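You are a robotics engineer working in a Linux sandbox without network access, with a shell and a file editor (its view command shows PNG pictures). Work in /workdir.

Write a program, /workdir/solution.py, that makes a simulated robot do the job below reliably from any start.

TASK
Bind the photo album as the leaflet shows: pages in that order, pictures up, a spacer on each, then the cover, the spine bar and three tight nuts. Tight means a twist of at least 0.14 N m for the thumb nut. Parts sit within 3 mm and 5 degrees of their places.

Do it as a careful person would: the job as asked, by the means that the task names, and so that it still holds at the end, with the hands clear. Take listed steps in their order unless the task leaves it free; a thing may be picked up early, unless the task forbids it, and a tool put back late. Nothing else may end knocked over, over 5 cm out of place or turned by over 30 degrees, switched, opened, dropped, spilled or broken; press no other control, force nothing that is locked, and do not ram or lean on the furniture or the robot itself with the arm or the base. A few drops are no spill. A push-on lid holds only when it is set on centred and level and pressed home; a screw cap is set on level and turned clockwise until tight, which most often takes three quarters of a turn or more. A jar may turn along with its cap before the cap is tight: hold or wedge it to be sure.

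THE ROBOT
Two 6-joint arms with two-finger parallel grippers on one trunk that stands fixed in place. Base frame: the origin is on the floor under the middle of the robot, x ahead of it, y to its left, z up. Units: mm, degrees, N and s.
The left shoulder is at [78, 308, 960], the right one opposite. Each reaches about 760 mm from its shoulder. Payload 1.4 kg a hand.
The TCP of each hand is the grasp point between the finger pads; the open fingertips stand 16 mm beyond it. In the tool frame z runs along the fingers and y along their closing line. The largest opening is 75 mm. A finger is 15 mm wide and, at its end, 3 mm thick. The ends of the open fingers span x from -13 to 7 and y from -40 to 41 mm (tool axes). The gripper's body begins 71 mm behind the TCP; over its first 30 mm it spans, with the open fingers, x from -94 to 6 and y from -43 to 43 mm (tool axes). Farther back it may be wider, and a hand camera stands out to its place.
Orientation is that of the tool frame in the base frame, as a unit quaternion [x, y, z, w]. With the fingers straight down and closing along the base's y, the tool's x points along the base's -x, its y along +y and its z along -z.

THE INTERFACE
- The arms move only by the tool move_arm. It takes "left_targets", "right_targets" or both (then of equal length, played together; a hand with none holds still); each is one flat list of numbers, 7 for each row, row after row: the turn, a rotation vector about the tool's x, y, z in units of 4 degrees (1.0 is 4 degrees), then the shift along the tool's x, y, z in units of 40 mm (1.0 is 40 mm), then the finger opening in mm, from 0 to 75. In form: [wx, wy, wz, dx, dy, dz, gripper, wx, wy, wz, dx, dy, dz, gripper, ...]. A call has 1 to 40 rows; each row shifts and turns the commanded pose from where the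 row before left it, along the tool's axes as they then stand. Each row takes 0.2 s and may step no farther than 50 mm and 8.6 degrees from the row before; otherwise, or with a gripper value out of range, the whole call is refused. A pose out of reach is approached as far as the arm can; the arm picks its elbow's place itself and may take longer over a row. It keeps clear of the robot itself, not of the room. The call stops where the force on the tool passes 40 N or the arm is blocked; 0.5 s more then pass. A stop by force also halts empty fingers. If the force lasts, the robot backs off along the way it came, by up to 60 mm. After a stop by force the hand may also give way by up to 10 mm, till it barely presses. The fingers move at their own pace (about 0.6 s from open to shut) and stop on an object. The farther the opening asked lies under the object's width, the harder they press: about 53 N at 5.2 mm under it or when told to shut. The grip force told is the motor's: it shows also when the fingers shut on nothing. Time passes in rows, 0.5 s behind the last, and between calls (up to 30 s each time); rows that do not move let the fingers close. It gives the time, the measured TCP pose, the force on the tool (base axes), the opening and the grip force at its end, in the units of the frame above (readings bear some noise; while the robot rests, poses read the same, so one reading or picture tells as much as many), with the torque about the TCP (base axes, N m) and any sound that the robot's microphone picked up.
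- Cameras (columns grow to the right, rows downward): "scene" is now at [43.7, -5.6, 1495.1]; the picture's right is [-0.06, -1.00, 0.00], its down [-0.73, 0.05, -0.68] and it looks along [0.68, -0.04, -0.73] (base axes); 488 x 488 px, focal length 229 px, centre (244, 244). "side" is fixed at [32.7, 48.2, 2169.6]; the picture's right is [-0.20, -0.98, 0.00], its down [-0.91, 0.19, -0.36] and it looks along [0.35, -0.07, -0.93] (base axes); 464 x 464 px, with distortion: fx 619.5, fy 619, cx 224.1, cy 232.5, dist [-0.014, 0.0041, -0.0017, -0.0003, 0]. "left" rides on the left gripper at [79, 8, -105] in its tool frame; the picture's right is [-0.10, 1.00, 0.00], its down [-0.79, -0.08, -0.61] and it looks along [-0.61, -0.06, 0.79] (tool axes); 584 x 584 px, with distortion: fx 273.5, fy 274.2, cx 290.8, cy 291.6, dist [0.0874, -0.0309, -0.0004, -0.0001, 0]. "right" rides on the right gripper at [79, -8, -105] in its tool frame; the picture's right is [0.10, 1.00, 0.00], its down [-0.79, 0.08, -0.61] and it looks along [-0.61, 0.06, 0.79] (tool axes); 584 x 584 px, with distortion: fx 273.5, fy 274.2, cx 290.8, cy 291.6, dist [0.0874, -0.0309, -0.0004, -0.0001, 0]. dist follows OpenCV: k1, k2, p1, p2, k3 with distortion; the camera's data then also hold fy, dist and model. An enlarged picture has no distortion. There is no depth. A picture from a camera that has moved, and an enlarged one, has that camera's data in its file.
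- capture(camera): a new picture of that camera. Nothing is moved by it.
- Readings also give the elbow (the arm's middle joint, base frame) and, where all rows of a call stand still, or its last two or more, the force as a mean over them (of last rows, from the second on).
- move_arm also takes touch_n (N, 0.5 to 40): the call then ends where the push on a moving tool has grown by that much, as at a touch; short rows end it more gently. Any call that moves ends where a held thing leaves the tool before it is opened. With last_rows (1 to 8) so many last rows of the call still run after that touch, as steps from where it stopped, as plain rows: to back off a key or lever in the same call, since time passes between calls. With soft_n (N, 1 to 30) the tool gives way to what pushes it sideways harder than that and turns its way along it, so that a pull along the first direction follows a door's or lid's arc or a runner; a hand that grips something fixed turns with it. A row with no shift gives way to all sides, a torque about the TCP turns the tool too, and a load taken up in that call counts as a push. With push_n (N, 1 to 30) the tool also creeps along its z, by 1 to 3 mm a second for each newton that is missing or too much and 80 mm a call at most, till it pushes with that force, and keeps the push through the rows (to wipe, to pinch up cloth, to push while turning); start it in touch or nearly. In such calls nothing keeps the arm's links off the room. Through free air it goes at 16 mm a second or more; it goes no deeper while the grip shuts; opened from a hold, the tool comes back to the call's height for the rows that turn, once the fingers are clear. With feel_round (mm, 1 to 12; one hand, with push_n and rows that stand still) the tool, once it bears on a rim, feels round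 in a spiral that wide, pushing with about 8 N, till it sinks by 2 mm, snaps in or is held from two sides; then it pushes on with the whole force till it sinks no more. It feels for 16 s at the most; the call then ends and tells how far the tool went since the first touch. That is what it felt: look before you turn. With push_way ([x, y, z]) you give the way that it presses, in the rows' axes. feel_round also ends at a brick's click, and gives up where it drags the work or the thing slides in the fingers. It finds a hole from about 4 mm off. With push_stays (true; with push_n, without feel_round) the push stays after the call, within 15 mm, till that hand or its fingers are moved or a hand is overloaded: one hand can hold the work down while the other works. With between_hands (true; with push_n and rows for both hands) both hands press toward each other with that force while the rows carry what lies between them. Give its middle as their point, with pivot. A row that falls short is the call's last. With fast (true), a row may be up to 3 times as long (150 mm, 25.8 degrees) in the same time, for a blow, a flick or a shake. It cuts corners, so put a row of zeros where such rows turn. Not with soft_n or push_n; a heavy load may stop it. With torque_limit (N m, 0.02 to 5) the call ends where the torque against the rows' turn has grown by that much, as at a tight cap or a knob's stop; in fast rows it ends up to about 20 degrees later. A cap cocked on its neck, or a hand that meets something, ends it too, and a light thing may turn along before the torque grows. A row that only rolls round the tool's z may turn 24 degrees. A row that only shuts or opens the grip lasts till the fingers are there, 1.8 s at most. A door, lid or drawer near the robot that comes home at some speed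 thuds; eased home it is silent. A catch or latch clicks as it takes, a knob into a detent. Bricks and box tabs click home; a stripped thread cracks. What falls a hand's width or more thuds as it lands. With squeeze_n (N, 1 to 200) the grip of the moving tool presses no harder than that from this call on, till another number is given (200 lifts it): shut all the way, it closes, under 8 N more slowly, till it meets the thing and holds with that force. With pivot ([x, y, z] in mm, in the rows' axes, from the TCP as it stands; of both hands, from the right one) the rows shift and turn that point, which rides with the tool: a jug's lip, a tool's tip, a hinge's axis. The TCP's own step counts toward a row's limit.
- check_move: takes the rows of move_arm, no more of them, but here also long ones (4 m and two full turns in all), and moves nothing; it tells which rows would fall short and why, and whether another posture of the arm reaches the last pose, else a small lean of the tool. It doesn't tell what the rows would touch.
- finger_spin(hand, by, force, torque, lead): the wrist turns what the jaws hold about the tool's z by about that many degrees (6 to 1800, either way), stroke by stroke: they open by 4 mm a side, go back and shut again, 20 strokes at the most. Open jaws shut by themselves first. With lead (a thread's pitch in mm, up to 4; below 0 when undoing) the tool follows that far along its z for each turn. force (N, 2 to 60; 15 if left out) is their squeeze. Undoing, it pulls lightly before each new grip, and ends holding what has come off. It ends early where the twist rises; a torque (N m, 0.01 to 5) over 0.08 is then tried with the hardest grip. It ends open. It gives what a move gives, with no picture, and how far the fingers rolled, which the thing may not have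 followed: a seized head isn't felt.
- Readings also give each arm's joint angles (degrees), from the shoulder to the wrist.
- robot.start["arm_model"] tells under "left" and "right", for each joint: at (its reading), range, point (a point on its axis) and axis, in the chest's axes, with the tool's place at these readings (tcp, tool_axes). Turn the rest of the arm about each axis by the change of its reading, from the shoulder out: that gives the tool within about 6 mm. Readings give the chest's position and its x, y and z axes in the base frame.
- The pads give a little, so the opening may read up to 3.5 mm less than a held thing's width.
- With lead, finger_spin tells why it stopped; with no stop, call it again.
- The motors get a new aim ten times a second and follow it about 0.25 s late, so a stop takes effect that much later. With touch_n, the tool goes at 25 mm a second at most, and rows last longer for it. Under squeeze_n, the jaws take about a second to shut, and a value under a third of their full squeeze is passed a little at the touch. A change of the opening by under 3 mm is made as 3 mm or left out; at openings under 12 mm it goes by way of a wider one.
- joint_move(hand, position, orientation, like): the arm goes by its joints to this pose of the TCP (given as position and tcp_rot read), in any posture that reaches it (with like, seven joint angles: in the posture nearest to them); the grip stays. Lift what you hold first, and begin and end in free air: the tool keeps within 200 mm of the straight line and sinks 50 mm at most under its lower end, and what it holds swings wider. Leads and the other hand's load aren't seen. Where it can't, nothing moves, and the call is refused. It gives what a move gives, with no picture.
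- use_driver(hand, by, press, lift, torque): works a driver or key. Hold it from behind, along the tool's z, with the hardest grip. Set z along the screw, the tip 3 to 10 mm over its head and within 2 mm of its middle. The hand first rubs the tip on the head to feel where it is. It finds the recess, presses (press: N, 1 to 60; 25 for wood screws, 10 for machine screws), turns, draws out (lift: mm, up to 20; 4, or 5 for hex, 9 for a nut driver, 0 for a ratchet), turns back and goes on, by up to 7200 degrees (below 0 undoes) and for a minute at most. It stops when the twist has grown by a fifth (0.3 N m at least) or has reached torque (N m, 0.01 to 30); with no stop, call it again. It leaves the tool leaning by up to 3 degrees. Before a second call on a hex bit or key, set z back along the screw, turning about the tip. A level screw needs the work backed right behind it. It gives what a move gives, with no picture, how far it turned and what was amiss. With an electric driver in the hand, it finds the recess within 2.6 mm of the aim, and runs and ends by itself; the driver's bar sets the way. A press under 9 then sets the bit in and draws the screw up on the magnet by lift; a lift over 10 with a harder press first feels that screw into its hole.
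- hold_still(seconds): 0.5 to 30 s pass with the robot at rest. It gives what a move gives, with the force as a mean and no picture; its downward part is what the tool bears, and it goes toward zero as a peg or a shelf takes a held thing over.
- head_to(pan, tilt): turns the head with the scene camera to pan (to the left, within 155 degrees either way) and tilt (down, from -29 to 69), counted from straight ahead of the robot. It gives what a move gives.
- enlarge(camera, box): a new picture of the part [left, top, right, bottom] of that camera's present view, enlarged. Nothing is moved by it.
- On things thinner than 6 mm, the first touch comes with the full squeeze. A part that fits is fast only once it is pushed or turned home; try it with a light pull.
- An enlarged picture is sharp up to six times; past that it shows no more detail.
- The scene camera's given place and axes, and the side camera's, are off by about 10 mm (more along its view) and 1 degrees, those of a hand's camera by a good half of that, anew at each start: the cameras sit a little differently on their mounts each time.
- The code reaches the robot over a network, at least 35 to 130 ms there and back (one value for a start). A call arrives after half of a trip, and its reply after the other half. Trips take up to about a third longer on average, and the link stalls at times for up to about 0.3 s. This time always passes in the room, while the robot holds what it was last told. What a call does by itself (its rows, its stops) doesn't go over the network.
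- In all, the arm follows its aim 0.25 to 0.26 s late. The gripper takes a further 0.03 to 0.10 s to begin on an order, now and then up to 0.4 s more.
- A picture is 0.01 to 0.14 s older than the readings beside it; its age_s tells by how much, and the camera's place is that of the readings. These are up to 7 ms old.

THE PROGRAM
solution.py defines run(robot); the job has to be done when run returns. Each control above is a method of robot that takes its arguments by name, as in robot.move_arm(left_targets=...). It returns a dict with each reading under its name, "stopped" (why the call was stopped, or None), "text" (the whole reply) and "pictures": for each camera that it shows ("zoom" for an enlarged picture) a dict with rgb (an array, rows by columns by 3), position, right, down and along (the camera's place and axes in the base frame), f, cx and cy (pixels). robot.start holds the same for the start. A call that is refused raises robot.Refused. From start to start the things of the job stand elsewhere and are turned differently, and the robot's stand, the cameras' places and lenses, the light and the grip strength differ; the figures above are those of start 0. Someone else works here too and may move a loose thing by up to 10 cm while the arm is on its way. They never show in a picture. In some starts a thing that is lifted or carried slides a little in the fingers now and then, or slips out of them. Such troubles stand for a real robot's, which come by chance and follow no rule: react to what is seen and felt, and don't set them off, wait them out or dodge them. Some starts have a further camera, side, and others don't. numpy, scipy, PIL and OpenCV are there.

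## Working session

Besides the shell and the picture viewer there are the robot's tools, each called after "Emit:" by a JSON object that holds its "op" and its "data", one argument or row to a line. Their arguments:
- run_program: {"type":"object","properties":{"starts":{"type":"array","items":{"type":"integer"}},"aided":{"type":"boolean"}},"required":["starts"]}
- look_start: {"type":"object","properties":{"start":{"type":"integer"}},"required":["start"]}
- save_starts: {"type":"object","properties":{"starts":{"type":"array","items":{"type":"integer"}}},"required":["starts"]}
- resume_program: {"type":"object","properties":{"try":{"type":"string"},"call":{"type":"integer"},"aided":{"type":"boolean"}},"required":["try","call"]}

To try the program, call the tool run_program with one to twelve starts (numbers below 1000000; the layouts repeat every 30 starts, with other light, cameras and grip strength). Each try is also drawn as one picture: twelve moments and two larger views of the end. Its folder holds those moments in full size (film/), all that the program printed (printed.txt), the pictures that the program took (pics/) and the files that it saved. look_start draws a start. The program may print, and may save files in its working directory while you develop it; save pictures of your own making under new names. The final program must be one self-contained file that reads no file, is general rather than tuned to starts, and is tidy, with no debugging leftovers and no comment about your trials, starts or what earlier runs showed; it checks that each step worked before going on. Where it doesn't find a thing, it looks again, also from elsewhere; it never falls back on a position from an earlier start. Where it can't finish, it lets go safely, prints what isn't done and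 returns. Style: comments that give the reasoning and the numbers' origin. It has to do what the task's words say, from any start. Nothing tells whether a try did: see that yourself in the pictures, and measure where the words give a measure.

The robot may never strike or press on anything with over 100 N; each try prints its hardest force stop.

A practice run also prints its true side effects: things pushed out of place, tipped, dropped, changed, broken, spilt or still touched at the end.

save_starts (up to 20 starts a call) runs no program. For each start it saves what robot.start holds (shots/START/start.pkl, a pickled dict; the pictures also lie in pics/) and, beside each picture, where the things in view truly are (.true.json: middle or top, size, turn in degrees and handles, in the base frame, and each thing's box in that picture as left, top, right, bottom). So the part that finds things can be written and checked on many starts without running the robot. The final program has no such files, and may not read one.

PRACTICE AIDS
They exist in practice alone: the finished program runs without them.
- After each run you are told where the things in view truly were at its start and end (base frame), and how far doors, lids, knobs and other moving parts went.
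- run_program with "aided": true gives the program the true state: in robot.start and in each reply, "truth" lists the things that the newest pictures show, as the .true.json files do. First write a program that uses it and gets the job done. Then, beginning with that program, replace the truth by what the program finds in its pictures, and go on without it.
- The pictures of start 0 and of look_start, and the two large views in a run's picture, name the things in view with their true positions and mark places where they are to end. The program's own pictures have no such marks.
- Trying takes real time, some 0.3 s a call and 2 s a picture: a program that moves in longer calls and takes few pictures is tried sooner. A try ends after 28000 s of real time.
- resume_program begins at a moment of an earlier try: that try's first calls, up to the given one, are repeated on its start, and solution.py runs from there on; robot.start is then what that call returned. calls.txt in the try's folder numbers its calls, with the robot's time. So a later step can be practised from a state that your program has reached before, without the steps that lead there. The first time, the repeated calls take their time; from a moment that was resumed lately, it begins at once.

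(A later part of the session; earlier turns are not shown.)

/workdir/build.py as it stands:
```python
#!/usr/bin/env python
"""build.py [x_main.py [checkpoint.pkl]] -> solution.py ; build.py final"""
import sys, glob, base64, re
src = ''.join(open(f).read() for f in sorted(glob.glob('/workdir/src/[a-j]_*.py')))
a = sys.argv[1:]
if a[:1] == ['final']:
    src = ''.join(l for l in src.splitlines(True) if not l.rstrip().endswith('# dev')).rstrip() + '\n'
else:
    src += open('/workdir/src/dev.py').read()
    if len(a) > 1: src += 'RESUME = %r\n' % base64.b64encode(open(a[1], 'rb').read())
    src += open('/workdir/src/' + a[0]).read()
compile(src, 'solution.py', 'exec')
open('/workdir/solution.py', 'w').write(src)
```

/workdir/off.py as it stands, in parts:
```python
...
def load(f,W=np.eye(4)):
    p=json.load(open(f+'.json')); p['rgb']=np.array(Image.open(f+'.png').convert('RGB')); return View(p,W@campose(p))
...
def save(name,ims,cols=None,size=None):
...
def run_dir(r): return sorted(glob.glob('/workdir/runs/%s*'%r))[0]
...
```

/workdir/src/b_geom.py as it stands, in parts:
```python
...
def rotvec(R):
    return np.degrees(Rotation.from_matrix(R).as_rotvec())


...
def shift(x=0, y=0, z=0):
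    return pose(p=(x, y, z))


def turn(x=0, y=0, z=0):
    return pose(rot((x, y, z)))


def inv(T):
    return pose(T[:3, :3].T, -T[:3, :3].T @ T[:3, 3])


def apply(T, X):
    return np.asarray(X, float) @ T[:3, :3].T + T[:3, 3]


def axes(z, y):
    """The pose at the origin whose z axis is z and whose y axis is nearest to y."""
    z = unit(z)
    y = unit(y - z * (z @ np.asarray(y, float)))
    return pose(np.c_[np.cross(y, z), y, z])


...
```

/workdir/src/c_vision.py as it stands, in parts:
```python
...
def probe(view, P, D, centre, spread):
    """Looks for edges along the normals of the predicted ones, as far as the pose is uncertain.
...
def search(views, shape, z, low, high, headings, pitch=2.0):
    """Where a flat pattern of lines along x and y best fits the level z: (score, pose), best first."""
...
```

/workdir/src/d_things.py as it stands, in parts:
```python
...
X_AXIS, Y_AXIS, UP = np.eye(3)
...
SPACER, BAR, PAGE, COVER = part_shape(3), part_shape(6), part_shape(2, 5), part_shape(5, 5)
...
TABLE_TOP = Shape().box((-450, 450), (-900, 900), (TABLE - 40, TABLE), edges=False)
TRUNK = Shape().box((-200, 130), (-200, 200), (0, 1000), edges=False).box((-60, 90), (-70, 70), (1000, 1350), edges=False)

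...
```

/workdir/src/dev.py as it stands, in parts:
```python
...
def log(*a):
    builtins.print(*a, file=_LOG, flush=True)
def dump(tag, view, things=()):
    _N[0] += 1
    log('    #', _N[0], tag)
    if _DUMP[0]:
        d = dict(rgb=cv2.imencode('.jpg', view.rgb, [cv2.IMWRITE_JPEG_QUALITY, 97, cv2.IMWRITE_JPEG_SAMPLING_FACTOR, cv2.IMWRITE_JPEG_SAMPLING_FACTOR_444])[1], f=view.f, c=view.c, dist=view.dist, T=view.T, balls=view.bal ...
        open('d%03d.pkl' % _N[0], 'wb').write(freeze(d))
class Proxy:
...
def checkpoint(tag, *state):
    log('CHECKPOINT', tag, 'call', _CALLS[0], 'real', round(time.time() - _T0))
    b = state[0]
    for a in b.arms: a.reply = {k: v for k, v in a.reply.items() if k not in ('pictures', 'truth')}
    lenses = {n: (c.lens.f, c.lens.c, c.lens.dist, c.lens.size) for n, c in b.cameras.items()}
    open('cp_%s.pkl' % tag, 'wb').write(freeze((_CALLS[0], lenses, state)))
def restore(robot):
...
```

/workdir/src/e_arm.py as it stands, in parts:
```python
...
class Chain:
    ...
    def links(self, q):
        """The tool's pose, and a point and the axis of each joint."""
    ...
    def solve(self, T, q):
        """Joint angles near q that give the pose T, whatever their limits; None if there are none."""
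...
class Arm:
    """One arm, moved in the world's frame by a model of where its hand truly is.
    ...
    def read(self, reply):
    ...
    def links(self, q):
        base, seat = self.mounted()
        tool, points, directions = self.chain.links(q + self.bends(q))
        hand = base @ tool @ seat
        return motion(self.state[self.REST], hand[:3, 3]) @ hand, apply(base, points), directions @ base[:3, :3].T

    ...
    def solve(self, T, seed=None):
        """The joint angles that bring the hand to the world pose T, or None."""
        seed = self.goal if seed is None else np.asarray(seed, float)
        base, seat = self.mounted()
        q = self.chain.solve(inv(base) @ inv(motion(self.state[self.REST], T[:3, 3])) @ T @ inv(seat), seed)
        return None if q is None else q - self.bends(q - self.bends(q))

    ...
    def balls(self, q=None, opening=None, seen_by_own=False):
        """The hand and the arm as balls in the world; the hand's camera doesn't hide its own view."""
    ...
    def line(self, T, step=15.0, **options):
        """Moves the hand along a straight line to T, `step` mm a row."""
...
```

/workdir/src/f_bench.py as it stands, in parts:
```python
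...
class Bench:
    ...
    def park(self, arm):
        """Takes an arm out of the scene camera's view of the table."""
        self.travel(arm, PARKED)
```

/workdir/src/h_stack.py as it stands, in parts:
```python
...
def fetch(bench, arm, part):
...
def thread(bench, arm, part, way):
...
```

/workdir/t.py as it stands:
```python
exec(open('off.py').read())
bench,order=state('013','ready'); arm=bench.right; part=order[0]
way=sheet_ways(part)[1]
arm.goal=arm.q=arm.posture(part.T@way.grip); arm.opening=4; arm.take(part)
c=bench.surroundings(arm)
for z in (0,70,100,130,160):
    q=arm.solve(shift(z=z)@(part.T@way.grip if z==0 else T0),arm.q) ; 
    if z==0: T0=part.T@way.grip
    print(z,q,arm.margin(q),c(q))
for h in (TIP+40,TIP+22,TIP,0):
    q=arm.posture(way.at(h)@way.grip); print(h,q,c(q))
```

View /workdir/v/m.png

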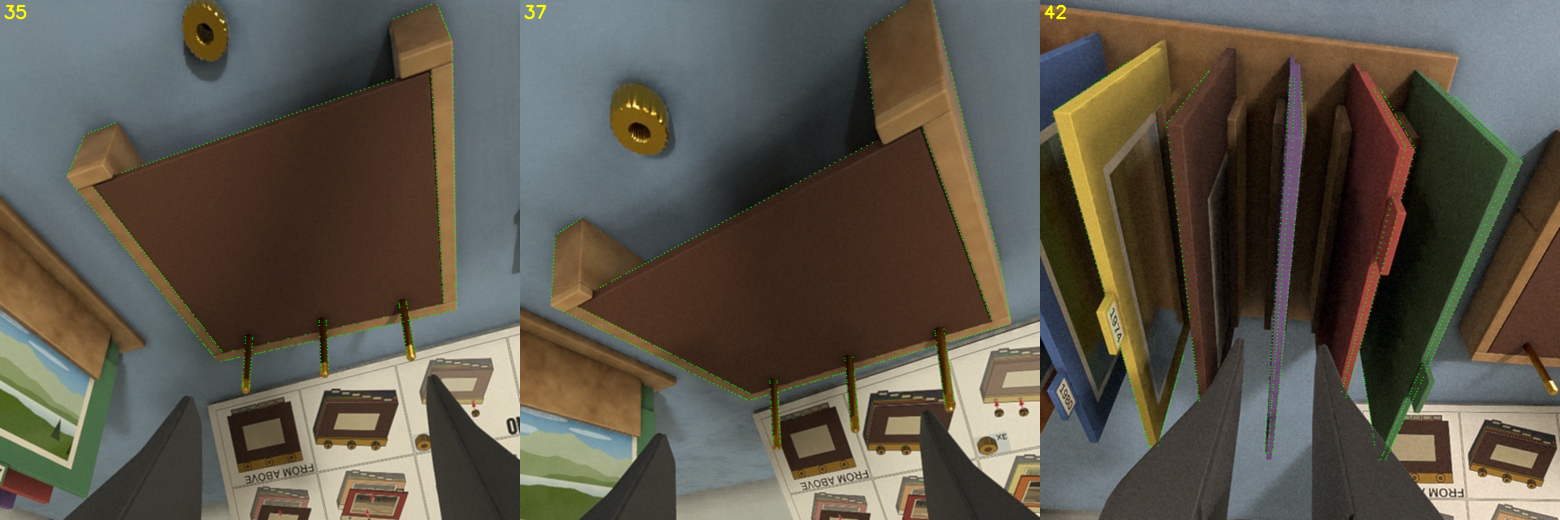

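```bash
cd /workdir; cat >> off.py <<'EOF'
def culprit(bench,arm,q,but=()):
    B=arm.balls(q); out=[]
    for p in (*bench.fixtures.values(),*bench.parts):
        if p is arm.held or p in but: continue
        for sp in p.shape.boxes:
            P=apply(inv(p.T),B[:,:3]); o=np.maximum(sp[:,0]-P,P-sp[:,1]); d=np.linalg.norm(np.maximum(o,0),axis=1)+np.minimum(o.max(1),0)-B[:,3]
            out.append((round(d.min(),1),p.name,int(d.argmin())-len(B),B[d.argmin()].round()))
    return sorted(out,key=lambda t:t[0])[:3]
EOF
cat >> t.py <<'EOF'
print(culprit(bench,arm,q)); print(arm.links(q)[1]); print(arm.base[:3,3])
EOF
python t.py | tail -8
```

```text
[(np.float64(-24.5), 'trunk', -12, array([-404., -191.,  245.,   44.])), (np.float64(8.9), 'jig', -93, array([-126.,   29.,   12.,    4.])), (np.float64(12.2), 'jig', -141, array([-106.,   28.,   11.,    2.]))]
[[-469.22 -308.1   136.59]
 [-459.52 -290.23  177.33]
 [-348.14  -92.69  312.4 ]
 [-324.23  -55.52   64.11]
 [-283.14   16.7    75.65]
 [-254.92   -0.32   34.18]]
[-546.05   -0.51 -769.93]
```

```bash
cd /workdir; sed -i 's/(-200, 200), (0, 1000), edges=False).box((-60, 90), (-70, 70), (1000, 1350)/(-200, 200), (0, 920), edges=False).box((-60, 80), (-70, 70), (920, 1350)/' src/d_things.py
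cat > src/x3.py <<'EOF'
def run(robot):
    robot = Proxy(robot)
    try:
        bench, order = restore(robot)
        for k, part in list(enumerate(order))[len(bench.stack):UPTO]:
            arm = bench.right if part.shape in (PAGE, COVER) else bench.left
            way = fetch(bench, arm, part)
            thread(bench, arm, part, way)
            bench.park(arm)
            checkpoint('p%d' % (k + 1), bench, order)
    except Exception:
        log(traceback.format_exc())
UPTO = 2
EOF
python build.py x3.py runs/013_start6/cp_ready.pkl
```

```text
(no output)
```

Emit:
{"op": "resume_program", "data": {
  "try": "013_start6",
  "call": 44,
  "aided": true
}}

```text
start 6: the program ran to its end; ended at 94 s after 27 calls; force stops 0; side effects: album purple is still touched; picture: runs/014_start6/film.png
truly, at the start (base frame, mm): purple album page middle [470.0, -245.0, 824.0], turned 90.0 degrees; spacer strip middle [480.0, 173.0, 756.0], turned -90.0 degrees; blue album page middle [470.0, -347.0, 824.0], turned 90.0 degrees; spacer strip middle [480.0, 217.0, 756.0], turned -90.0 degrees; green album page middle [470.0, -177.0, 824.0], turned 90.0 degrees; spacer strip middle [480.0, 261.0, 756.0], turned -90.0 degrees; yellow album page middle [470.0, -313.0, 824.0], turned 90.0 degrees; spacer strip middle [480.0, 305.0, 756.0], turned -90.0 degrees; orange album page middle [470.0, -381.0, 824.0], turned 90.0 degrees; spacer strip middle [480.0, 349.0, 756.0], turned -90.0 degrees; red album page middle [470.0, -211.0, 824.0], turned 90.0 degrees; spacer strip middle [480.0, 393.0, 756.0], turned -90.0 degrees; album front cover middle [470.0, -280.0, 818.0], turned 90.0 degrees; spine bar middle [480.0, 437.0, 758.0], turned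 -90.0 degrees; thumb nut middle [328.0, 101.0, 747.0], turned 76.0 degrees; thumb nut middle [384.0, 3.0, 747.0], turned 29.0 degrees
truly, at the end (base frame, mm): purple album page middle [481.0, 10.0, 806.0], turned -179.0 degrees; spacer strip middle [480.0, 173.0, 756.0], turned -90.0 degrees; blue album page middle [470.0, -347.0, 824.0], turned 90.0 degrees; spacer strip middle [480.0, 217.0, 756.0], turned -90.0 degrees; green album page middle [470.0, -177.0, 824.0], turned 90.0 degrees; spacer strip middle [480.0, 261.0, 756.0], turned -90.0 degrees; yellow album page middle [470.0, -313.0, 824.0], turned 90.0 degrees; spacer strip middle [480.0, 305.0, 756.0], turned -90.0 degrees; orange album page middle [470.0, -381.0, 824.0], turned 90.0 degrees; spacer strip middle [480.0, 349.0, 756.0], turned -90.0 degrees; red album page middle [470.0, -211.0, 824.0], turned 90.0 degrees; spacer strip middle [480.0, 393.0, 756.0], turned -90.0 degrees; album front cover middle [470.0, -280.0, 818.0], turned 90.0 degrees; spine bar middle [480.0, 437.0, 758.0], turned -90.0 degrees; thumb nut middle [328.0, 101.0, 747.0], turned 76.0 degrees; thumb nut middle [384.0, 3.0, 747.0], turned 29.0 degrees
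```

```bash
cd /workdir; ./lg
```

```text
/workdir/runs/014_start6

way page [1] 9.2
  locate page [0.4] [-0.56 -0.33 -0.17 -0.79 -1.48  0.14] [0.12 0.14 0.05 0.21 0.14 0.15] #1
  locate page [0.47] [-0.09  0.04  0.15 -0.19  0.08  0.18] [0.21 0.38 0.08 0.83 0.26 0.96] #2
at grasp [ 0.17 -0.03  0.11  0.64  0.43  0.44] [-5.7 -1.4 -0.2]
shut 4.3 58.7 [-0.12 -0.16  0.14  0.55 -0.23 -0.7 ] [1.3 0.8 1.1]
lifted 4.3 [-2.4 -0.6 -3.2]
  fix right 0.61 [-0.2  -0.27  0.22  1.87  1.27 -0.1 ] [0.18 0.22 0.11 0.52 0.16 0.43] #3
  locate page [0.4  0.61] [ 0.3   0.32  3.4   0.91 -0.01 -0.14] [0.14 0.09 0.15 0.19 0.33 0.12] #4 #5
high holes [ 8.12  7.83 62.76  4.27  7.69 61.61  0.42  7.55 60.47] F [ 0.8  2.1 -0.1] q [ 60.02  42.81 129.67 -66.18 155.9  108.77] open 4.3
homed holes [-0.5   0.12 52.18 -0.44  0.12 52.44 -0.39  0.12 52.7 ] F [ 2.7  1.5 -4. ] q [ 61.57  45.48 126.86 -62.02 160.91 114.71] open 4.3
  fix right 0.65 [ 0.1  -0.03  0.11  0.04 -0.34  0.49] [0.12 0.18 0.08 0.35 0.25 0.28] #6
  locate page [0.42 0.57] [ 0.23 -0.    0.07  0.09 -0.2  -0.13] [0.09 0.08 0.13 0.16 0.27 0.08] #7 #8
hover holes [-0.09  0.09 51.77 -0.23  0.09 52.14 -0.37  0.09 52.51] F [ 0.7  0.1 -0.6] q [ 61.53  45.51 126.81 -61.89 160.9  114.59] open 4.3
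down holes [ 0.1   0.76 43.34  0.09  0.75 43.99  0.08  0.75 44.64] F [ 0.7 -3.5 -2. ] q [ 61.61  47.28 126.06 -62.52 160.99 115.23] open 4.3
  fix right 0.66 [ 0.04  0.01  0.03  0.1  -0.18  0.35] [0.1  0.14 0.07 0.29 0.2  0.24] #9
  locate page [0.46 0.59] [ 0.15  0.05  0.17  0.11 -0.34 -0.12] [0.09 0.08 0.14 0.16 0.3  0.08] #10 #11
seen holes [ 0.59  0.68 42.79  0.38  0.67 43.48  0.16  0.67 44.17] F [ 0.3 -1.9 -0.1] q [ 61.59  47.32 126.01 -62.4  161.   115.2 ] open 4.3
low holes [-0.16  0.68 25.24 -0.29  0.68 25.77 -0.41  0.67 26.3 ] F [-0.3 -1.3  0.6] q [ 61.75  51.06 124.87 -64.62 161.19 115.42] open 4.3
Traceback (most recent call last):
  File "solution.py", line 1222, in run
    thread(bench, arm, part, way)
    ~~~~~~^^^^^^^^^^^^^^^^^^^^^^^
  File "solution.py", line 1160, in thread
    arm.line(here @ shift(z=-45) if sheet else shift(z=45) @ here, step=8)
    ~~~~~~~~^^^^^^^^^^^^^^^^^^^^^^^^^^^^^^^^^^^^^^^^^^^^^^^^^^^^^^^^^^^^^^
  File "solution.py", line 723, in line
    raise Trouble(f'the {self.side} arm cannot reach far enough')
<run_path>.Trouble: the right arm cannot reach far enough
```

```bash
cd /workdir; ls runs/014_start6/film; tail -8 runs/014_start6/calls.txt; python -c "
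from PIL import Image
im=Image.open('runs/014_start6/film.png'); print(im.size); w,h=im.size; im.crop((0,int(h*.5),w,h)).save('v/m.png')"
```

```text
00_0s.png
01_7s.png
02_21s.png
03_27s.png
04_32s.png
05_38s.png
06_49s.png
07_55s.png
08_61s.png
09_77s.png
10_90s.png
11_94s.png
64 87.2 s enlarge
65 87.4 s enlarge
66 89.6 s move_arm
67 90.7 s hold_still
68 90.8 s enlarge
69 91.0 s enlarge
70 93.0 s move_arm
71 94.0 s move_arm
(1280, 1000)
```

View /workdir/v/m.png

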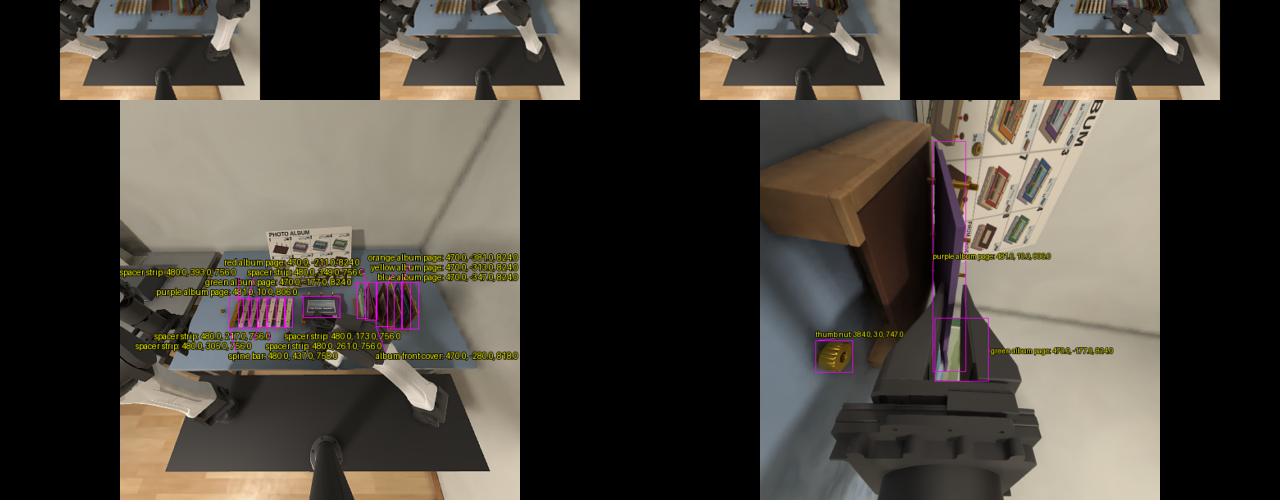

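```bash
cd /workdir; cat > src/x4.py <<'EOF'
def run(robot):
    robot = Proxy(robot)
    try:
        bench, order = restore(robot)
        arm = bench.right
        r = robot.hold_still(seconds=.5); arm.read(r); log(r['text'])
        def check(Ts, tag):
            rows = []; last = arm.reading
            for T in Ts:
                D = inv(last) @ T; last = T
                rows += [float(v) for v in (*rotvec(D[:3, :3]) / 4, *D[:3, 3] / 40, 0)]
            r = robot.check_move(right_targets=rows)
            log(tag, r['text'])
        R = arm.reading
        check([shift(z=-4 * k) @ R for k in range(1, 12)], 'down')
        check([shift(z=-45) @ R], 'down45')
        check([shift(x=-50) @ R], 'back')
        check([shift(x=50) @ R, shift(x=50, z=-45) @ R], 'fwd')
        check([shift(y=-50) @ R, shift(y=-50, z=-45) @ R], 'right')
        check([shift(y=100) @ R, shift(y=100, z=-45) @ R], 'left')
        arm.aim = arm.reading; arm.goal = arm.angles; arm.grip = 0
        for k in range(3):
            arm.line(shift(z=-15) @ arm.links(arm.goal)[0], step=4); log(arm.goal, arm.q, arm.reply['text'][:200])
    except Exception:
        log(traceback.format_exc())
EOF
python build.py x4.py runs/013_start6/cp_ready.pkl
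```

```text
(no output)
```

Emit:
{"op": "resume_program", "data": {
  "try": "014_start6",
  "call": 69,
  "aided": true
}}

```text
start 6: the program ran to its end; ended at 96 s after 10 calls; force stops 0; side effects: album purple is still touched; picture: runs/015_start6/film.png
truly, at the start (base frame, mm): purple album page middle [470.0, -245.0, 824.0], turned 90.0 degrees; spacer strip middle [480.0, 173.0, 756.0], turned -90.0 degrees; blue album page middle [470.0, -347.0, 824.0], turned 90.0 degrees; spacer strip middle [480.0, 217.0, 756.0], turned -90.0 degrees; green album page middle [470.0, -177.0, 824.0], turned 90.0 degrees; spacer strip middle [480.0, 261.0, 756.0], turned -90.0 degrees; yellow album page middle [470.0, -313.0, 824.0], turned 90.0 degrees; spacer strip middle [480.0, 305.0, 756.0], turned -90.0 degrees; orange album page middle [470.0, -381.0, 824.0], turned 90.0 degrees; spacer strip middle [480.0, 349.0, 756.0], turned -90.0 degrees; red album page middle [470.0, -211.0, 824.0], turned 90.0 degrees; spacer strip middle [480.0, 393.0, 756.0], turned -90.0 degrees; album front cover middle [470.0, -280.0, 818.0], turned 90.0 degrees; spine bar middle [480.0, 437.0, 758.0], turned -90.0 degrees; thumb nut middle [328.0, 101.0, 747.0], turned 76.0 degrees; thumb nut middle [384.0, 3.0, 747.0], turned 29.0 degrees
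truly, at the end (base frame, mm): purple album page middle [480.0, 9.0, 841.0], turned 175.0 degrees; spacer strip middle [480.0, 173.0, 756.0], turned -90.0 degrees; blue album page middle [470.0, -347.0, 824.0], turned 90.0 degrees; spacer strip middle [480.0, 217.0, 756.0], turned -90.0 degrees; green album page middle [470.0, -177.0, 824.0], turned 90.0 degrees; spacer strip middle [480.0, 261.0, 756.0], turned -90.0 degrees; yellow album page middle [470.0, -313.0, 824.0], turned 90.0 degrees; spacer strip middle [480.0, 305.0, 756.0], turned -90.0 degrees; orange album page middle [470.0, -381.0, 824.0], turned 90.0 degrees; spacer strip middle [480.0, 349.0, 756.0], turned -90.0 degrees; red album page middle [470.0, -211.0, 824.0], turned 90.0 degrees; spacer strip middle [480.0, 393.0, 756.0], turned -90.0 degrees; album front cover middle [470.0, -280.0, 818.0], turned 90.0 degrees; spine bar middle [480.0, 437.0, 758.0], turned -90.0 degrees; thumb nut middle [328.0, 101.0, 747.0], turned 76.0 degrees; thumb nut middle [384.0, 3.0, 747.0], turned 29.0 degrees
```

```bash
cd /workdir; ./lg | cut -c1-600
```

```text
/workdir/runs/015_start6

clock: 92.1
left_position: [200.0, 485.1, 963.5]
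left_tcp_rot: [-0.001, 0.998, -0.047, -0.05]
left_contact_force: [0.9, 0.8, -0.6]
left_mean force: [1.05, 0.21, -0.53]
left_torque: [0.03, 0.0, -0.02]
left_opening: 74.9
left_grip_force: 0.1
left_joint angles: [-45.0, 4.9, 0.0, 104.7, 78.2, 90.2, -44.9]
left_elbow: [89.9, 329.9, 1222.9]
right_position: [408.4, 39.3, 866.9]
right_tcp_rot: [0.599, 0.44, 0.456, 0.489]
right_contact_force: [-0.5, -1.0, 1.5]
right_mean force: [-0.55, -1.08, 1.61]
right_torque: [0.02, -0.05, 0.06]
right_opening: 4.3
right_grip_force: 59.2
right_joint angles: [61.6, 47.1, 0.0, 126.0, -64.0, 161.4, 114.9]
right_elbow: [162.1, -112.2, 1139.8]
chest position: [0.0, -0.1, 959.9]
chest axes: [[1.0, 0.0, 0.0], [0.0, 1.0, 0.0], [0.0, 0.0, 1.0]]
head pan, tilt: [0.0, 55.0]
down right hand would fall short: row 5, 6, 7, 8, 9, 10, 11 (row 5: the arm would meet the robot's body; short by 3.0 mm and 0.0 degrees; no clear posture reaches the last pose from here)
down45 right hand would fall short: row 1 (row 1: the arm would meet the robot's body; short by 28.0 mm and 0.0 degrees; no clear posture reaches the last pose from here)
back right hand would fall short: row 1 (row 1: the arm would meet the robot's body; short by 21.0 mm and 1.0 degrees; no clear posture reaches the last pose from here)
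fwd every row is in reach
right right hand would fall short: row 2 (row 2: the arm would meet the robot's body; short by 38.0 mm and 0.0 degrees; no clear posture reaches the last pose from here; it does with the tool turned by [3.0, 9.0, 12.0] degrees about the base axes)
left right hand would fall short: row 2 (row 2: the arm would meet the robot's body; short by 11.0 mm and 1.0 degrees; no clear posture reaches the last pose from here; it does with the tool turned by [1.0, -2.0, 15.0] degrees about the base axes)
[ 61.48  50.44 125.06 -66.34 161.39 114.92] [ 61.58  50.18 124.6  -68.9  162.31 114.59] clock: 94.3
left_position: [200.0, 485.1, 963.5]
left_tcp_rot: [-0.001, 0.998, -0.047, -0.05]
left_contact_force: [1.2, -0.3, -0.1]
left_torque: [0.02, -0.01, -0.03]
left_opening: 74.9
left_grip_force
[ 61.5   53.77 123.92 -68.5  161.41 114.94] [ 61.56  50.77 124.17 -69.63 162.5  114.62] clock: 95.3
left_position: [200.0, 485.1, 963.5]
left_tcp_rot: [-0.001, 0.998, -0.047, -0.05]
left_contact_force: [0.1, 0.7, -0.6]
left_torque: [0.03, 0.04, -0.01]
left_opening: 74.9
left_grip_force: 
[ 61.52  57.1  122.58 -70.48 161.43 114.96] [ 61.56  50.77 124.17 -69.63 162.5  114.62] clock: 96.2
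left_position: [200.0, 485.1, 963.5]
left_tcp_rot: [-0.001, 0.998, -0.047, -0.05]
left_contact_force: [0.2, 0.8, -0.3]
left_torque: [0.04, 0.0, 0.02]
left_opening: 74.9
left_grip_force: 0.
```

```bash
cd /workdir; cat > src/x5.py <<'EOF'
import re
def run(robot):
    robot = Proxy(robot)
    out = []
    try:
        arm = Arm(robot, 'right'); ch = arm.chain
        rng = np.random.default_rng(1)
        q0 = arm.q
        def ok(q): return q is not None and np.minimum(q - ch.low, ch.high - q).min() > 2
        while len(out) < 260:
            kind = len(out) % 4
            R = turn(z=rng.uniform(-30, 60)) @ turn(y=rng.uniform(0, 25) if kind < 3 else rng.uniform(20, 90)) @ turn(x=rng.choice([0, 180, 90, 0]) + rng.uniform(-10, 10)) @ axes(X_AXIS, UP)
            if kind == 2: P, d = (rng.uniform(200, 420), rng.uniform(-200, 150), 1010), (0, 0, -7.0)
            elif kind == 3: P, d = (340, rng.uniform(-500, 150), rng.uniform(740, 850)), (-7.0, 0, 0)
            else: P, d = (490, rng.uniform(-200, 150), rng.uniform(780, 900)), (-7.0, 0, 0)
            q = ch.solve(shift(*P) @ R, np.array([40, 55, 110, -40, 120, 90 * np.sign(R[2, 1]) * min(1, 2 * abs(R[2, 1]))]))
            if not ok(q): continue
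            mid = np.array([q[0], 25, 75, 20, 90, q[5] / 2])
            qs = [q0 + (mid - q0) * k / 4 for k in range(1, 5)] + [mid + (q - mid) * k / 6 for k in range(1, 7)]
            for k in range(1, 31):
                q = ch.solve(shift(*(np.array(P) + k * np.array(d))) @ R, qs[-1])
                if not ok(q): break
                qs.append(q)
            if len(qs) < 24: continue
            rows = []; last = arm.reading
            for q in qs:
                T = ch.links(q)[0]; D = inv(last) @ T; last = T
                rows += [float(v) for v in (*rotvec(D[:3, :3]) / 4, *D[:3, 3] / 40, 10)]
            try: text = robot.check_move(right_targets=rows)['text']
            except robot.Refused as e: text = 'refused ' + str(e)
            out.append((np.array(qs), text))
    except Exception:
        log(traceback.format_exc())
    pickle.dump(out, open('probe.pkl', 'wb'))
EOF
python build.py x5.py
```

```text
(no output)
```

Emit:
{"op": "run_program", "data": {
  "starts": [1],
  "aided": true
}}

```text
start 1: the program ran to its end; ended at 31 s after 260 calls; force stops 0; side effects: none; picture: runs/016_start1/film.png
truly, at the start (base frame, mm): purple album page middle [420.0, -295.0, 824.0], turned 90.0 degrees; spacer strip middle [430.0, 123.0, 756.0], turned -90.0 degrees; blue album page middle [420.0, -397.0, 824.0], turned 90.0 degrees; spacer strip middle [430.0, 167.0, 756.0], turned -90.0 degrees; green album page middle [420.0, -227.0, 824.0], turned 90.0 degrees; spacer strip middle [430.0, 211.0, 756.0], turned -90.0 degrees; yellow album page middle [420.0, -363.0, 824.0], turned 90.0 degrees; spacer strip middle [430.0, 255.0, 756.0], turned -90.0 degrees; orange album page middle [420.0, -431.0, 824.0], turned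 90.0 degrees; spacer strip middle [430.0, 299.0, 756.0], turned -90.0 degrees; red album page middle [420.0, -261.0, 824.0], turned 90.0 degrees; spacer strip middle [430.0, 343.0, 756.0], turned -90.0 degrees; album front cover middle [420.0, -330.0, 818.0], turned 90.0 degrees; spine bar middle [430.0, 387.0, 758.0], turned -90.0 degrees; thumb nut middle [338.0, 67.0, 747.0], turned -88.0 degrees; thumb nut middle [355.0, 10.0, 747.0], turned -175.0 degrees
truly, at the end (base frame, mm): purple album page middle [420.0, -295.0, 824.0], turned 90.0 degrees; spacer strip middle [430.0, 123.0, 756.0], turned -90.0 degrees; blue album page middle [420.0, -397.0, 824.0], turned 90.0 degrees; spacer strip middle [430.0, 167.0, 756.0], turned -90.0 degrees; green album page middle [420.0, -227.0, 824.0], turned 90.0 degrees; spacer strip middle [430.0, 211.0, 756.0], turned -90.0 degrees; yellow album page middle [420.0, -363.0, 824.0], turned 90.0 degrees; spacer strip middle [430.0, 255.0, 756.0], turned -90.0 degrees; orange album page middle [420.0, -431.0, 824.0], turned 90.0 degrees; spacer strip middle [430.0, 299.0, 756.0], turned -90.0 degrees; red album page middle [420.0, -261.0, 824.0], turned 90.0 degrees; spacer strip middle [430.0, 343.0, 756.0], turned -90.0 degrees; album front cover middle [420.0, -330.0, 818.0], turned 90.0 degrees; spine bar middle [430.0, 387.0, 758.0], turned -90.0 degrees; thumb nut middle [338.0, 67.0, 747.0], turned -88.0 degrees; thumb nut middle [355.0, 10.0, 747.0], turned -175.0 degrees
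```

```bash
cd /workdir; ./lg; cat > t.py <<'EOF'
exec(open('off.py').read())
import re,collections
out=pickle.load(open(run_dir('016')+'/probe.pkl','rb'))
print(collections.Counter(re.sub(r'[\d.]+','',re.search(r'\(row \d+: ([^;]*)',t).group(1)) if '(row' in t else t[:40] for q,t in out))
class R: start=pickle.load(open('shots/1/start.pkl','rb'))
ch=Arm(R,'right').chain
D=[]
for qs,t in out:
    m=re.search(r"\(row (\d+): the arm would meet the robot's body; short by ([\d.]+)",t)
    if m and int(m.group(1))>11:
        k=int(m.group(1))-1; s=min(float(m.group(2))/7,1); q=qs[k]*(1-s)+qs[k-1]*s; D.append(q)
D=np.array(D); np.save('probe.npy',D); print(len(D))
for q in D[:24]:
    T,P,A=ch.links(q); print(q.round(),'j4',P[3].round(),'j5',P[4].round(),'j6',apply(T,(-44,0,-167)).round(),'cam',apply(T,(79,-8,-105)).round())
EOF
python t.py
```

```text
/workdir/runs/016_start1

Counter({'the arm would meet the other arm': 178, 'every row is in reach': 43, "the arm would meet the robot's body": 39})
38
[-48.  -1. 163.  -3.  75.  65.] j4 [ 161. -411. 1010.] j5 [ 204. -458.  954.] j6 [ 179. -431.  941.] cam [ 238. -317.  890.]
[ 43.  -8. 156.   8.  93. 105.] j4 [ 178. -188. 1046.] j5 [ 226. -142.  995.] j6 [ 200. -167.  979.] cam [156. -48. 926.]
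[ 39. -10. 150.  25.  85.  77.] j4 [ 200. -189. 1071.] j5 [ 244. -153. 1010.] j6 [ 214. -177. 1001.] cam [121. -94. 942.]
[-18. -26. 155.  45.  89.  74.] j4 [ 185. -340. 1090.] j5 [ 230. -355. 1021.] j6 [ 193. -343. 1017.] cam [ 195. -221.  952.]
[-47.   7. 146.  22.  88.  58.] j4 [ 206. -459. 1031.] j5 [ 237. -492.  961.] j6 [ 210. -463.  958.] cam [ 239. -344.  894.]
[ 33.  32. 164. -83.  81.  79.] j4 [ 185. -218.  932.] j5 [ 255. -172.  939.] j6 [ 241. -181.  903.] cam [194. -59. 858.]
[ 48.  14. 140.  17.  89.  90.] j4 [ 224. -120. 1023.] j5 [258. -82. 956.] j6 [ 231. -111.  951.] cam [141. -27. 890.]
[ 49.   9. 134.  32.  90.  99.] j4 [ 229. -108. 1059.] j5 [259. -74. 988.] j6 [ 233. -104.  985.] cam [151. -11. 924.]
[-47.   7. 147.  26.  88. -12.] j4 [ 205. -457. 1028.] j5 [ 232. -486.  954.] j6 [ 205. -457.  955.] cam [ 101. -392.  893.]
[-51.  33. 125.  26.  43.  -8.] j4 [ 255. -545.  979.] j5 [ 276. -572.  902.] j6 [ 251. -541.  905.] cam [ 195. -427.  852.]
[ 30.  26. 163. -75.  65.  70.] j4 [ 197. -221.  946.] j5 [ 269. -179.  953.] j6 [ 255. -187.  917.] cam [180. -82. 868.]
[-31. -11. 157.  21.  87.  80.] j4 [ 196. -381. 1050.] j5 [ 244. -409.  987.] j6 [ 211. -389.  979.] cam [ 259. -276.  917.]
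[-57.  16. 163. -20.  70.  50.] j4 [ 144. -431.  969.] j5 [ 178. -484.  913.] j6 [ 158. -453.  900.] cam [ 209. -337.  845.]
[ 45.  -1. 140.  41.  93. -25.] j4 [ 218. -144. 1081.] j5 [ 247. -116. 1008.] j6 [ 219. -143. 1008.] cam [ 188. -263.  947.]
[-34.  -6. 150.  30.  78.  21.] j4 [ 214. -402. 1059.] j5 [ 252. -428.  989.] j6 [ 219. -406.  986.] cam [ 152. -304.  921.]
[ 47.  43. 144. -73.  81.  85.] j4 [ 219. -132.  904.] j5 [276. -71. 911.] j6 [265. -83. 875.] cam [193.  29. 840.]
[ -3. -21. 168.  11.  84.  66.] j4 [ 168. -306. 1033.] j5 [ 232. -310.  979.] j6 [ 195. -308.  965.] cam [ 166. -191.  897.]
[ 39.   5. 144.  26.  89. -94.] j4 [ 231. -160. 1044.] j5 [ 267. -131.  974.] j6 [ 236. -156.  971.] cam [ 330. -236.  908.]
[-63.   9. 165. -17.  50.  42.] j4 [ 126. -429.  982.] j5 [ 155. -487.  929.] j6 [ 138. -455.  914.] cam [ 185. -330.  878.]
[ 26.  31. 158. -58.  66.  75.] j4 [ 218. -222.  935.] j5 [ 291. -185.  916.] j6 [ 268. -197.  887.] cam [192. -87. 852.]
[-59.  19. 143.  24.  57. -10.] j4 [ 183. -506.  994.] j5 [ 199. -533.  916.] j6 [ 179. -500.  921.] cam [ 121. -387.  866.]
[ 46.  -5. 144.  30.  92. 103.] j4 [ 202. -155. 1078.] j5 [ 239. -118. 1012.] j6 [ 212. -145. 1006.] cam [147. -39. 945.]
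[-59.  42. 126.  15.  43.   5.] j4 [ 219. -561.  928.] j5 [ 238. -592.  852.] j6 [ 217. -558.  854.] cam [ 192. -427.  821.]
[ 62.  24. 165. -82.  95. -89.] j4 [ 129. -171.  950.] j5 [168. -99. 967.] j6 [ 163. -110.  929.] cam [ 300. -125.  920.]
```

```bash
cd /workdir; cat > t.py <<'EOF'
exec(open('off.py').read())
import re,collections
out=pickle.load(open(run_dir('016')+'/probe.pkl','rb'))
class R: start=pickle.load(open('shots/1/start.pkl','rb'))
ch=Arm(R,'right').chain
print(collections.Counter(int(re.search(r'\(row (\d+)',t).group(1)) for q,t in out if 'other arm' in t))
for qs,t in [o for o in out if 'other arm' in o[1]][:14]:
    k=int(re.search(r'\(row (\d+)',t).group(1))-1; q=qs[k]
    T,P,A=ch.links(q); print(k,q.round(),'j4',P[3].round(),'j5',P[4].round(),'cam',apply(T,(79,-8,-105)).round(), t[t.index('; short'):][:40])
EOF
python t.py
```

```text
Counter({4: 134, 3: 36, 5: 8})
2 [ 43.  20.  81.  34.  90. -37.] j4 [ 324.  -54. 1222.] j5 [ 383.    1. 1198.] cam [ 401.  -92. 1061.] ; short by 67.0 mm and 8.0 degrees; no c
3 [41. 25. 75. 20. 90. 53.] j4 [ 347.  -46. 1216.] j5 [ 410.    9. 1213.] cam [ 343.   75. 1079.] ; short by 57.0 mm and 6.0 degrees; anot
3 [ 61.  25.  75.  20.  90. -37.] j4 [ 243.   37. 1216.] j5 [ 283.  110. 1213.] cam [ 347.   60. 1067.] ; short by 249.0 mm and 28.0 degrees; no
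3 [ 48.  25.  75.  20.  90. -38.] j4 [ 317.  -16. 1216.] j5 [ 373.   47. 1213.] cam [ 426.  -18. 1069.] ; short by 122.0 mm and 14.0 degrees; no
2 [50. 20. 81. 34. 90. -3.] j4 [ 290.  -21. 1222.] j5 [ 341.   41. 1198.] cam [ 307.  -23. 1040.] ; short by 131.0 mm and 13.0 degrees; no
3 [ 58.  25.  75.  20.  90. -26.] j4 [ 263.   25. 1216.] j5 [ 308.   96. 1213.] cam [ 350.   46. 1056.] ; short by 217.0 mm and 24.0 degrees; no
4 [34. 28. 85.  5. 95. 57.] j4 [ 385.  -82. 1152.] j5 [ 455.  -35. 1152.] cam [ 410.   47. 1019.] ; short by 28.0 mm and 5.0 degrees; no c
2 [ 38.  20.  81.  34.  90. -39.] j4 [ 343.  -76. 1222.] j5 [ 406.  -26. 1198.] cam [ 420. -121. 1063.] ; short by 21.0 mm and 3.0 degrees; no c
3 [53. 25. 75. 20. 90. 47.] j4 [ 289.    7. 1216.] j5 [ 339.   75. 1213.] cam [ 264.  116. 1071.] ; short by 178.0 mm and 18.0 degrees; no
3 [45. 25. 75. 20. 90. 52.] j4 [ 332.  -30. 1216.] j5 [ 391.   29. 1213.] cam [ 321.   90. 1078.] ; short by 97.0 mm and 10.0 degrees; no 
2 [ 58.  20.  81.  34.  90. -35.] j4 [ 250.    7. 1222.] j5 [ 293.   75. 1198.] cam [ 331.  -10. 1059.] ; short by 203.0 mm and 24.0 degrees; no
3 [51. 25. 75. 20. 90. 50.] j4 [ 299.   -1. 1216.] j5 [ 352.   65. 1213.] cam [ 277.  113. 1074.] ; short by 157.0 mm and 16.0 degrees; no
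3 [ 50.  25.  75.  20.  90. -33.] j4 [ 304.   -5. 1216.] j5 [ 357.   60. 1213.] cam [ 404.    1. 1062.] ; short by 147.0 mm and 17.0 degrees; no
2 [ 52.  20.  81.  34.  90. -13.] j4 [ 280.  -14. 1222.] j5 [ 329.   50. 1198.] cam [ 316.  -25. 1043.] ; short by 147.0 mm and 15.0 degrees; no
```

```bash
cd /workdir; python - <<'EOF'
import pickle,numpy as np
for n in range(12):
    S=pickle.load(open(f'shots/{n}/start.pkl','rb')); print(n,S['left_position'],S['left_joint angles'],S['right_position'],S['right_joint angles'])
EOF
```

```text
0 [287.2, 426.3, 985.9] [-24.6, 5.4, 0.0, 97.5, 76.6, 90.6, -24.5] [233.1, -497.7, 987.7] [-42.0, 4.3, 0.0, 98.4, 76.9, 90.5, -41.9]
1 [269.1, 45.5, 988.5] [45.3, 19.5, 0.0, 79.7, 81.0, 90.2, 45.0] [230.3, -500.9, 988.3] [-43.0, 4.2, 0.0, 98.3, 77.0, 90.4, -42.9]
2 [316.6, 106.6, 988.6] [32.6, 18.8, 0.0, 80.7, 80.3, 89.7, 32.6] [251.9, -473.0, 987.7] [-35.8, 4.2, 0.0, 98.6, 77.0, 90.8, -35.8]
3 [291.2, 415.7, 987.5] [-22.3, 5.7, 0.0, 97.0, 77.2, 90.8, -22.2] [222.5, -501.3, 988.0] [-44.0, 3.0, 0.0, 99.7, 76.7, 90.6, -43.9]
4 [266.6, 61.5, 988.4] [43.7, 16.1, 0.0, 84.2, 79.5, 90.2, 43.5] [221.2, -507.4, 986.7] [-44.9, 3.9, 0.0, 99.1, 76.6, 90.7, -44.7]
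5 [254.2, 470.9, 986.5] [-35.2, 4.4, 0.0, 98.6, 76.7, 90.7, -35.1] [268.8, -455.2, 986.8] [-31.2, 5.1, 0.0, 97.8, 76.9, 90.8, -31.1]
6 [273.9, 444.6, 986.1] [-29.0, 4.7, 0.0, 98.3, 76.6, 90.5, -29.0] [247.3, -476.8, 986.5] [-37.0, 4.0, 0.0, 99.0, 76.8, 90.6, -37.0]
7 [292.4, 416.9, 985.8] [-22.6, 5.8, 0.0, 97.3, 76.7, 90.6, -22.5] [224.4, -504.4, 988.1] [-44.1, 3.8, 0.0, 98.8, 76.9, 90.6, -44.0]
8 [274.2, 445.1, 985.6] [-28.9, 4.8, 0.0, 98.3, 76.4, 90.7, -28.8] [300.8, -143.9, 988.0] [28.8, 11.6, 0.0, 90.0, 78.5, 90.1, 28.5]
9 [299.8, 149.2, 987.9] [28.1, 10.7, 0.0, 91.0, 78.2, 90.2, 28.1] [283.5, -432.7, 985.1] [-26.0, 5.2, 0.0, 97.9, 76.3, 90.7, -25.9]
10 [289.5, 419.2, 985.9] [-23.1, 5.5, 0.0, 97.5, 76.7, 90.8, -23.0] [226.0, -497.6, 988.0] [-43.1, 3.1, 0.0, 99.6, 76.8, 90.4, -42.9]
11 [256.8, 467.5, 986.6] [-34.5, 4.4, 0.0, 98.5, 76.8, 90.6, -34.3] [267.9, -458.3, 987.5] [-31.9, 5.1, 0.0, 97.5, 76.9, 90.4, -31.8]
```

```bash
cd /workdir; sed -i "s/        rng = np.random.default_rng(1)/        rng = np.random.default_rng(2); Arm(robot, 'left').follow([PARKED])/; s/len(out) < 260/len(out) < 400/" src/x5.py; python build.py x5.py
```

```text
(no output)
```

Emit:
{"op": "run_program", "data": {
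  "starts": [1],
  "aided": true
}}

```text
start 1: the program ran to its end; ended at 53 s after 401 calls; force stops 0; side effects: none; picture: runs/017_start1/film.png
truly, at the start (base frame, mm): purple album page middle [420.0, -295.0, 824.0], turned 90.0 degrees; spacer strip middle [430.0, 123.0, 756.0], turned -90.0 degrees; blue album page middle [420.0, -397.0, 824.0], turned 90.0 degrees; spacer strip middle [430.0, 167.0, 756.0], turned -90.0 degrees; green album page middle [420.0, -227.0, 824.0], turned 90.0 degrees; spacer strip middle [430.0, 211.0, 756.0], turned -90.0 degrees; yellow album page middle [420.0, -363.0, 824.0], turned 90.0 degrees; spacer strip middle [430.0, 255.0, 756.0], turned -90.0 degrees; orange album page middle [420.0, -431.0, 824.0], turned 90.0 degrees; spacer strip middle [430.0, 299.0, 756.0], turned -90.0 degrees; red album page middle [420.0, -261.0, 824.0], turned 90.0 degrees; spacer strip middle [430.0, 343.0, 756.0], turned -90.0 degrees; album front cover middle [420.0, -330.0, 818.0], turned 90.0 degrees; spine bar middle [430.0, 387.0, 758.0], turned -90.0 degrees; thumb nut middle [338.0, 67.0, 747.0], turned -88.0 degrees; thumb nut middle [355.0, 10.0, 747.0], turned -175.0 degrees
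truly, at the end (base frame, mm): purple album page middle [420.0, -295.0, 824.0], turned 90.0 degrees; spacer strip middle [430.0, 123.0, 756.0], turned -90.0 degrees; blue album page middle [420.0, -397.0, 824.0], turned 90.0 degrees; spacer strip middle [430.0, 167.0, 756.0], turned -90.0 degrees; green album page middle [420.0, -227.0, 824.0], turned 90.0 degrees; spacer strip middle [430.0, 211.0, 756.0], turned -90.0 degrees; yellow album page middle [420.0, -363.0, 824.0], turned 90.0 degrees; spacer strip middle [430.0, 255.0, 756.0], turned -90.0 degrees; orange album page middle [420.0, -431.0, 824.0], turned 90.0 degrees; spacer strip middle [430.0, 299.0, 756.0], turned -90.0 degrees; red album page middle [420.0, -261.0, 824.0], turned 90.0 degrees; spacer strip middle [430.0, 343.0, 756.0], turned -90.0 degrees; album front cover middle [420.0, -330.0, 818.0], turned 90.0 degrees; spine bar middle [430.0, 387.0, 758.0], turned -90.0 degrees; thumb nut middle [338.0, 67.0, 747.0], turned -88.0 degrees; thumb nut middle [355.0, 10.0, 747.0], turned -175.0 degrees
```

```bash
cd /workdir; cat > t.py <<'EOF'
exec(open('off.py').read())
import re,collections
out=pickle.load(open(run_dir('017')+'/probe.pkl','rb'))+pickle.load(open(run_dir('016')+'/probe.pkl','rb'))
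print(collections.Counter(re.sub(r'[\d.]+','',re.search(r'\(row \d+: ([^;]*)',t).group(1)) if '(row' in t else t[:40] for q,t in out))
class R: start=pickle.load(open('shots/1/start.pkl','rb'))
ch=Arm(R,'right').chain
D=[];FREE=[]
for qs,t in out:
    m=re.search(r"\(row (\d+): the arm would meet the robot's body; short by ([\d.]+)",t)
    if m and int(m.group(1))>11:
        k=int(m.group(1))-1; s=min(float(m.group(2))/7,1); q=qs[k]*(1-s)+qs[k-1]*s; D.append(q); FREE.append(qs[k-2])
    if t.startswith('every'): FREE.append(qs[-1])
D=np.array(D); pickle.dump((D,np.array(FREE)),open('probe.pkl','wb')); print(len(D),len(FREE))
im=np.full((520,1500,3),255,np.uint8)
for q in D:
    T,P,A=ch.links(q)
    for j,(p,c) in enumerate(((P[3],(255,0,0)),(apply(T,(-44,0,-167)),(0,150,0)),(apply(T,(79,-8,-105)),(0,0,255)))):
        if p[0]<330: cv2.circle(im,(int(j*500+(p[0]-80)*2),int((1080-p[2])*1.7)),3,c if p[1]>-215 else (180,180,180),-1)
for j in range(3):
    for x in range(100,330,50): cv2.line(im,(j*500+(x-80)*2,0),(j*500+(x-80)*2,520),(200,200,200)); cv2.putText(im,str(x),(j*500+(x-80)*2,12),0,.4,(0,0,0))
for z in range(800,1080,50): cv2.line(im,(0,int((1080-z)*1.7)),(1500,int((1080-z)*1.7)),(200,200,200)); cv2.putText(im,str(z),(0,int((1080-z)*1.7)),0,.4,(0,0,0))
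save('m',im)
EOF
python t.py
```

```text
Counter({"the arm would meet the robot's body": 265, 'every row is in reach': 203, 'the arm would meet the other arm': 192})
257 460
```

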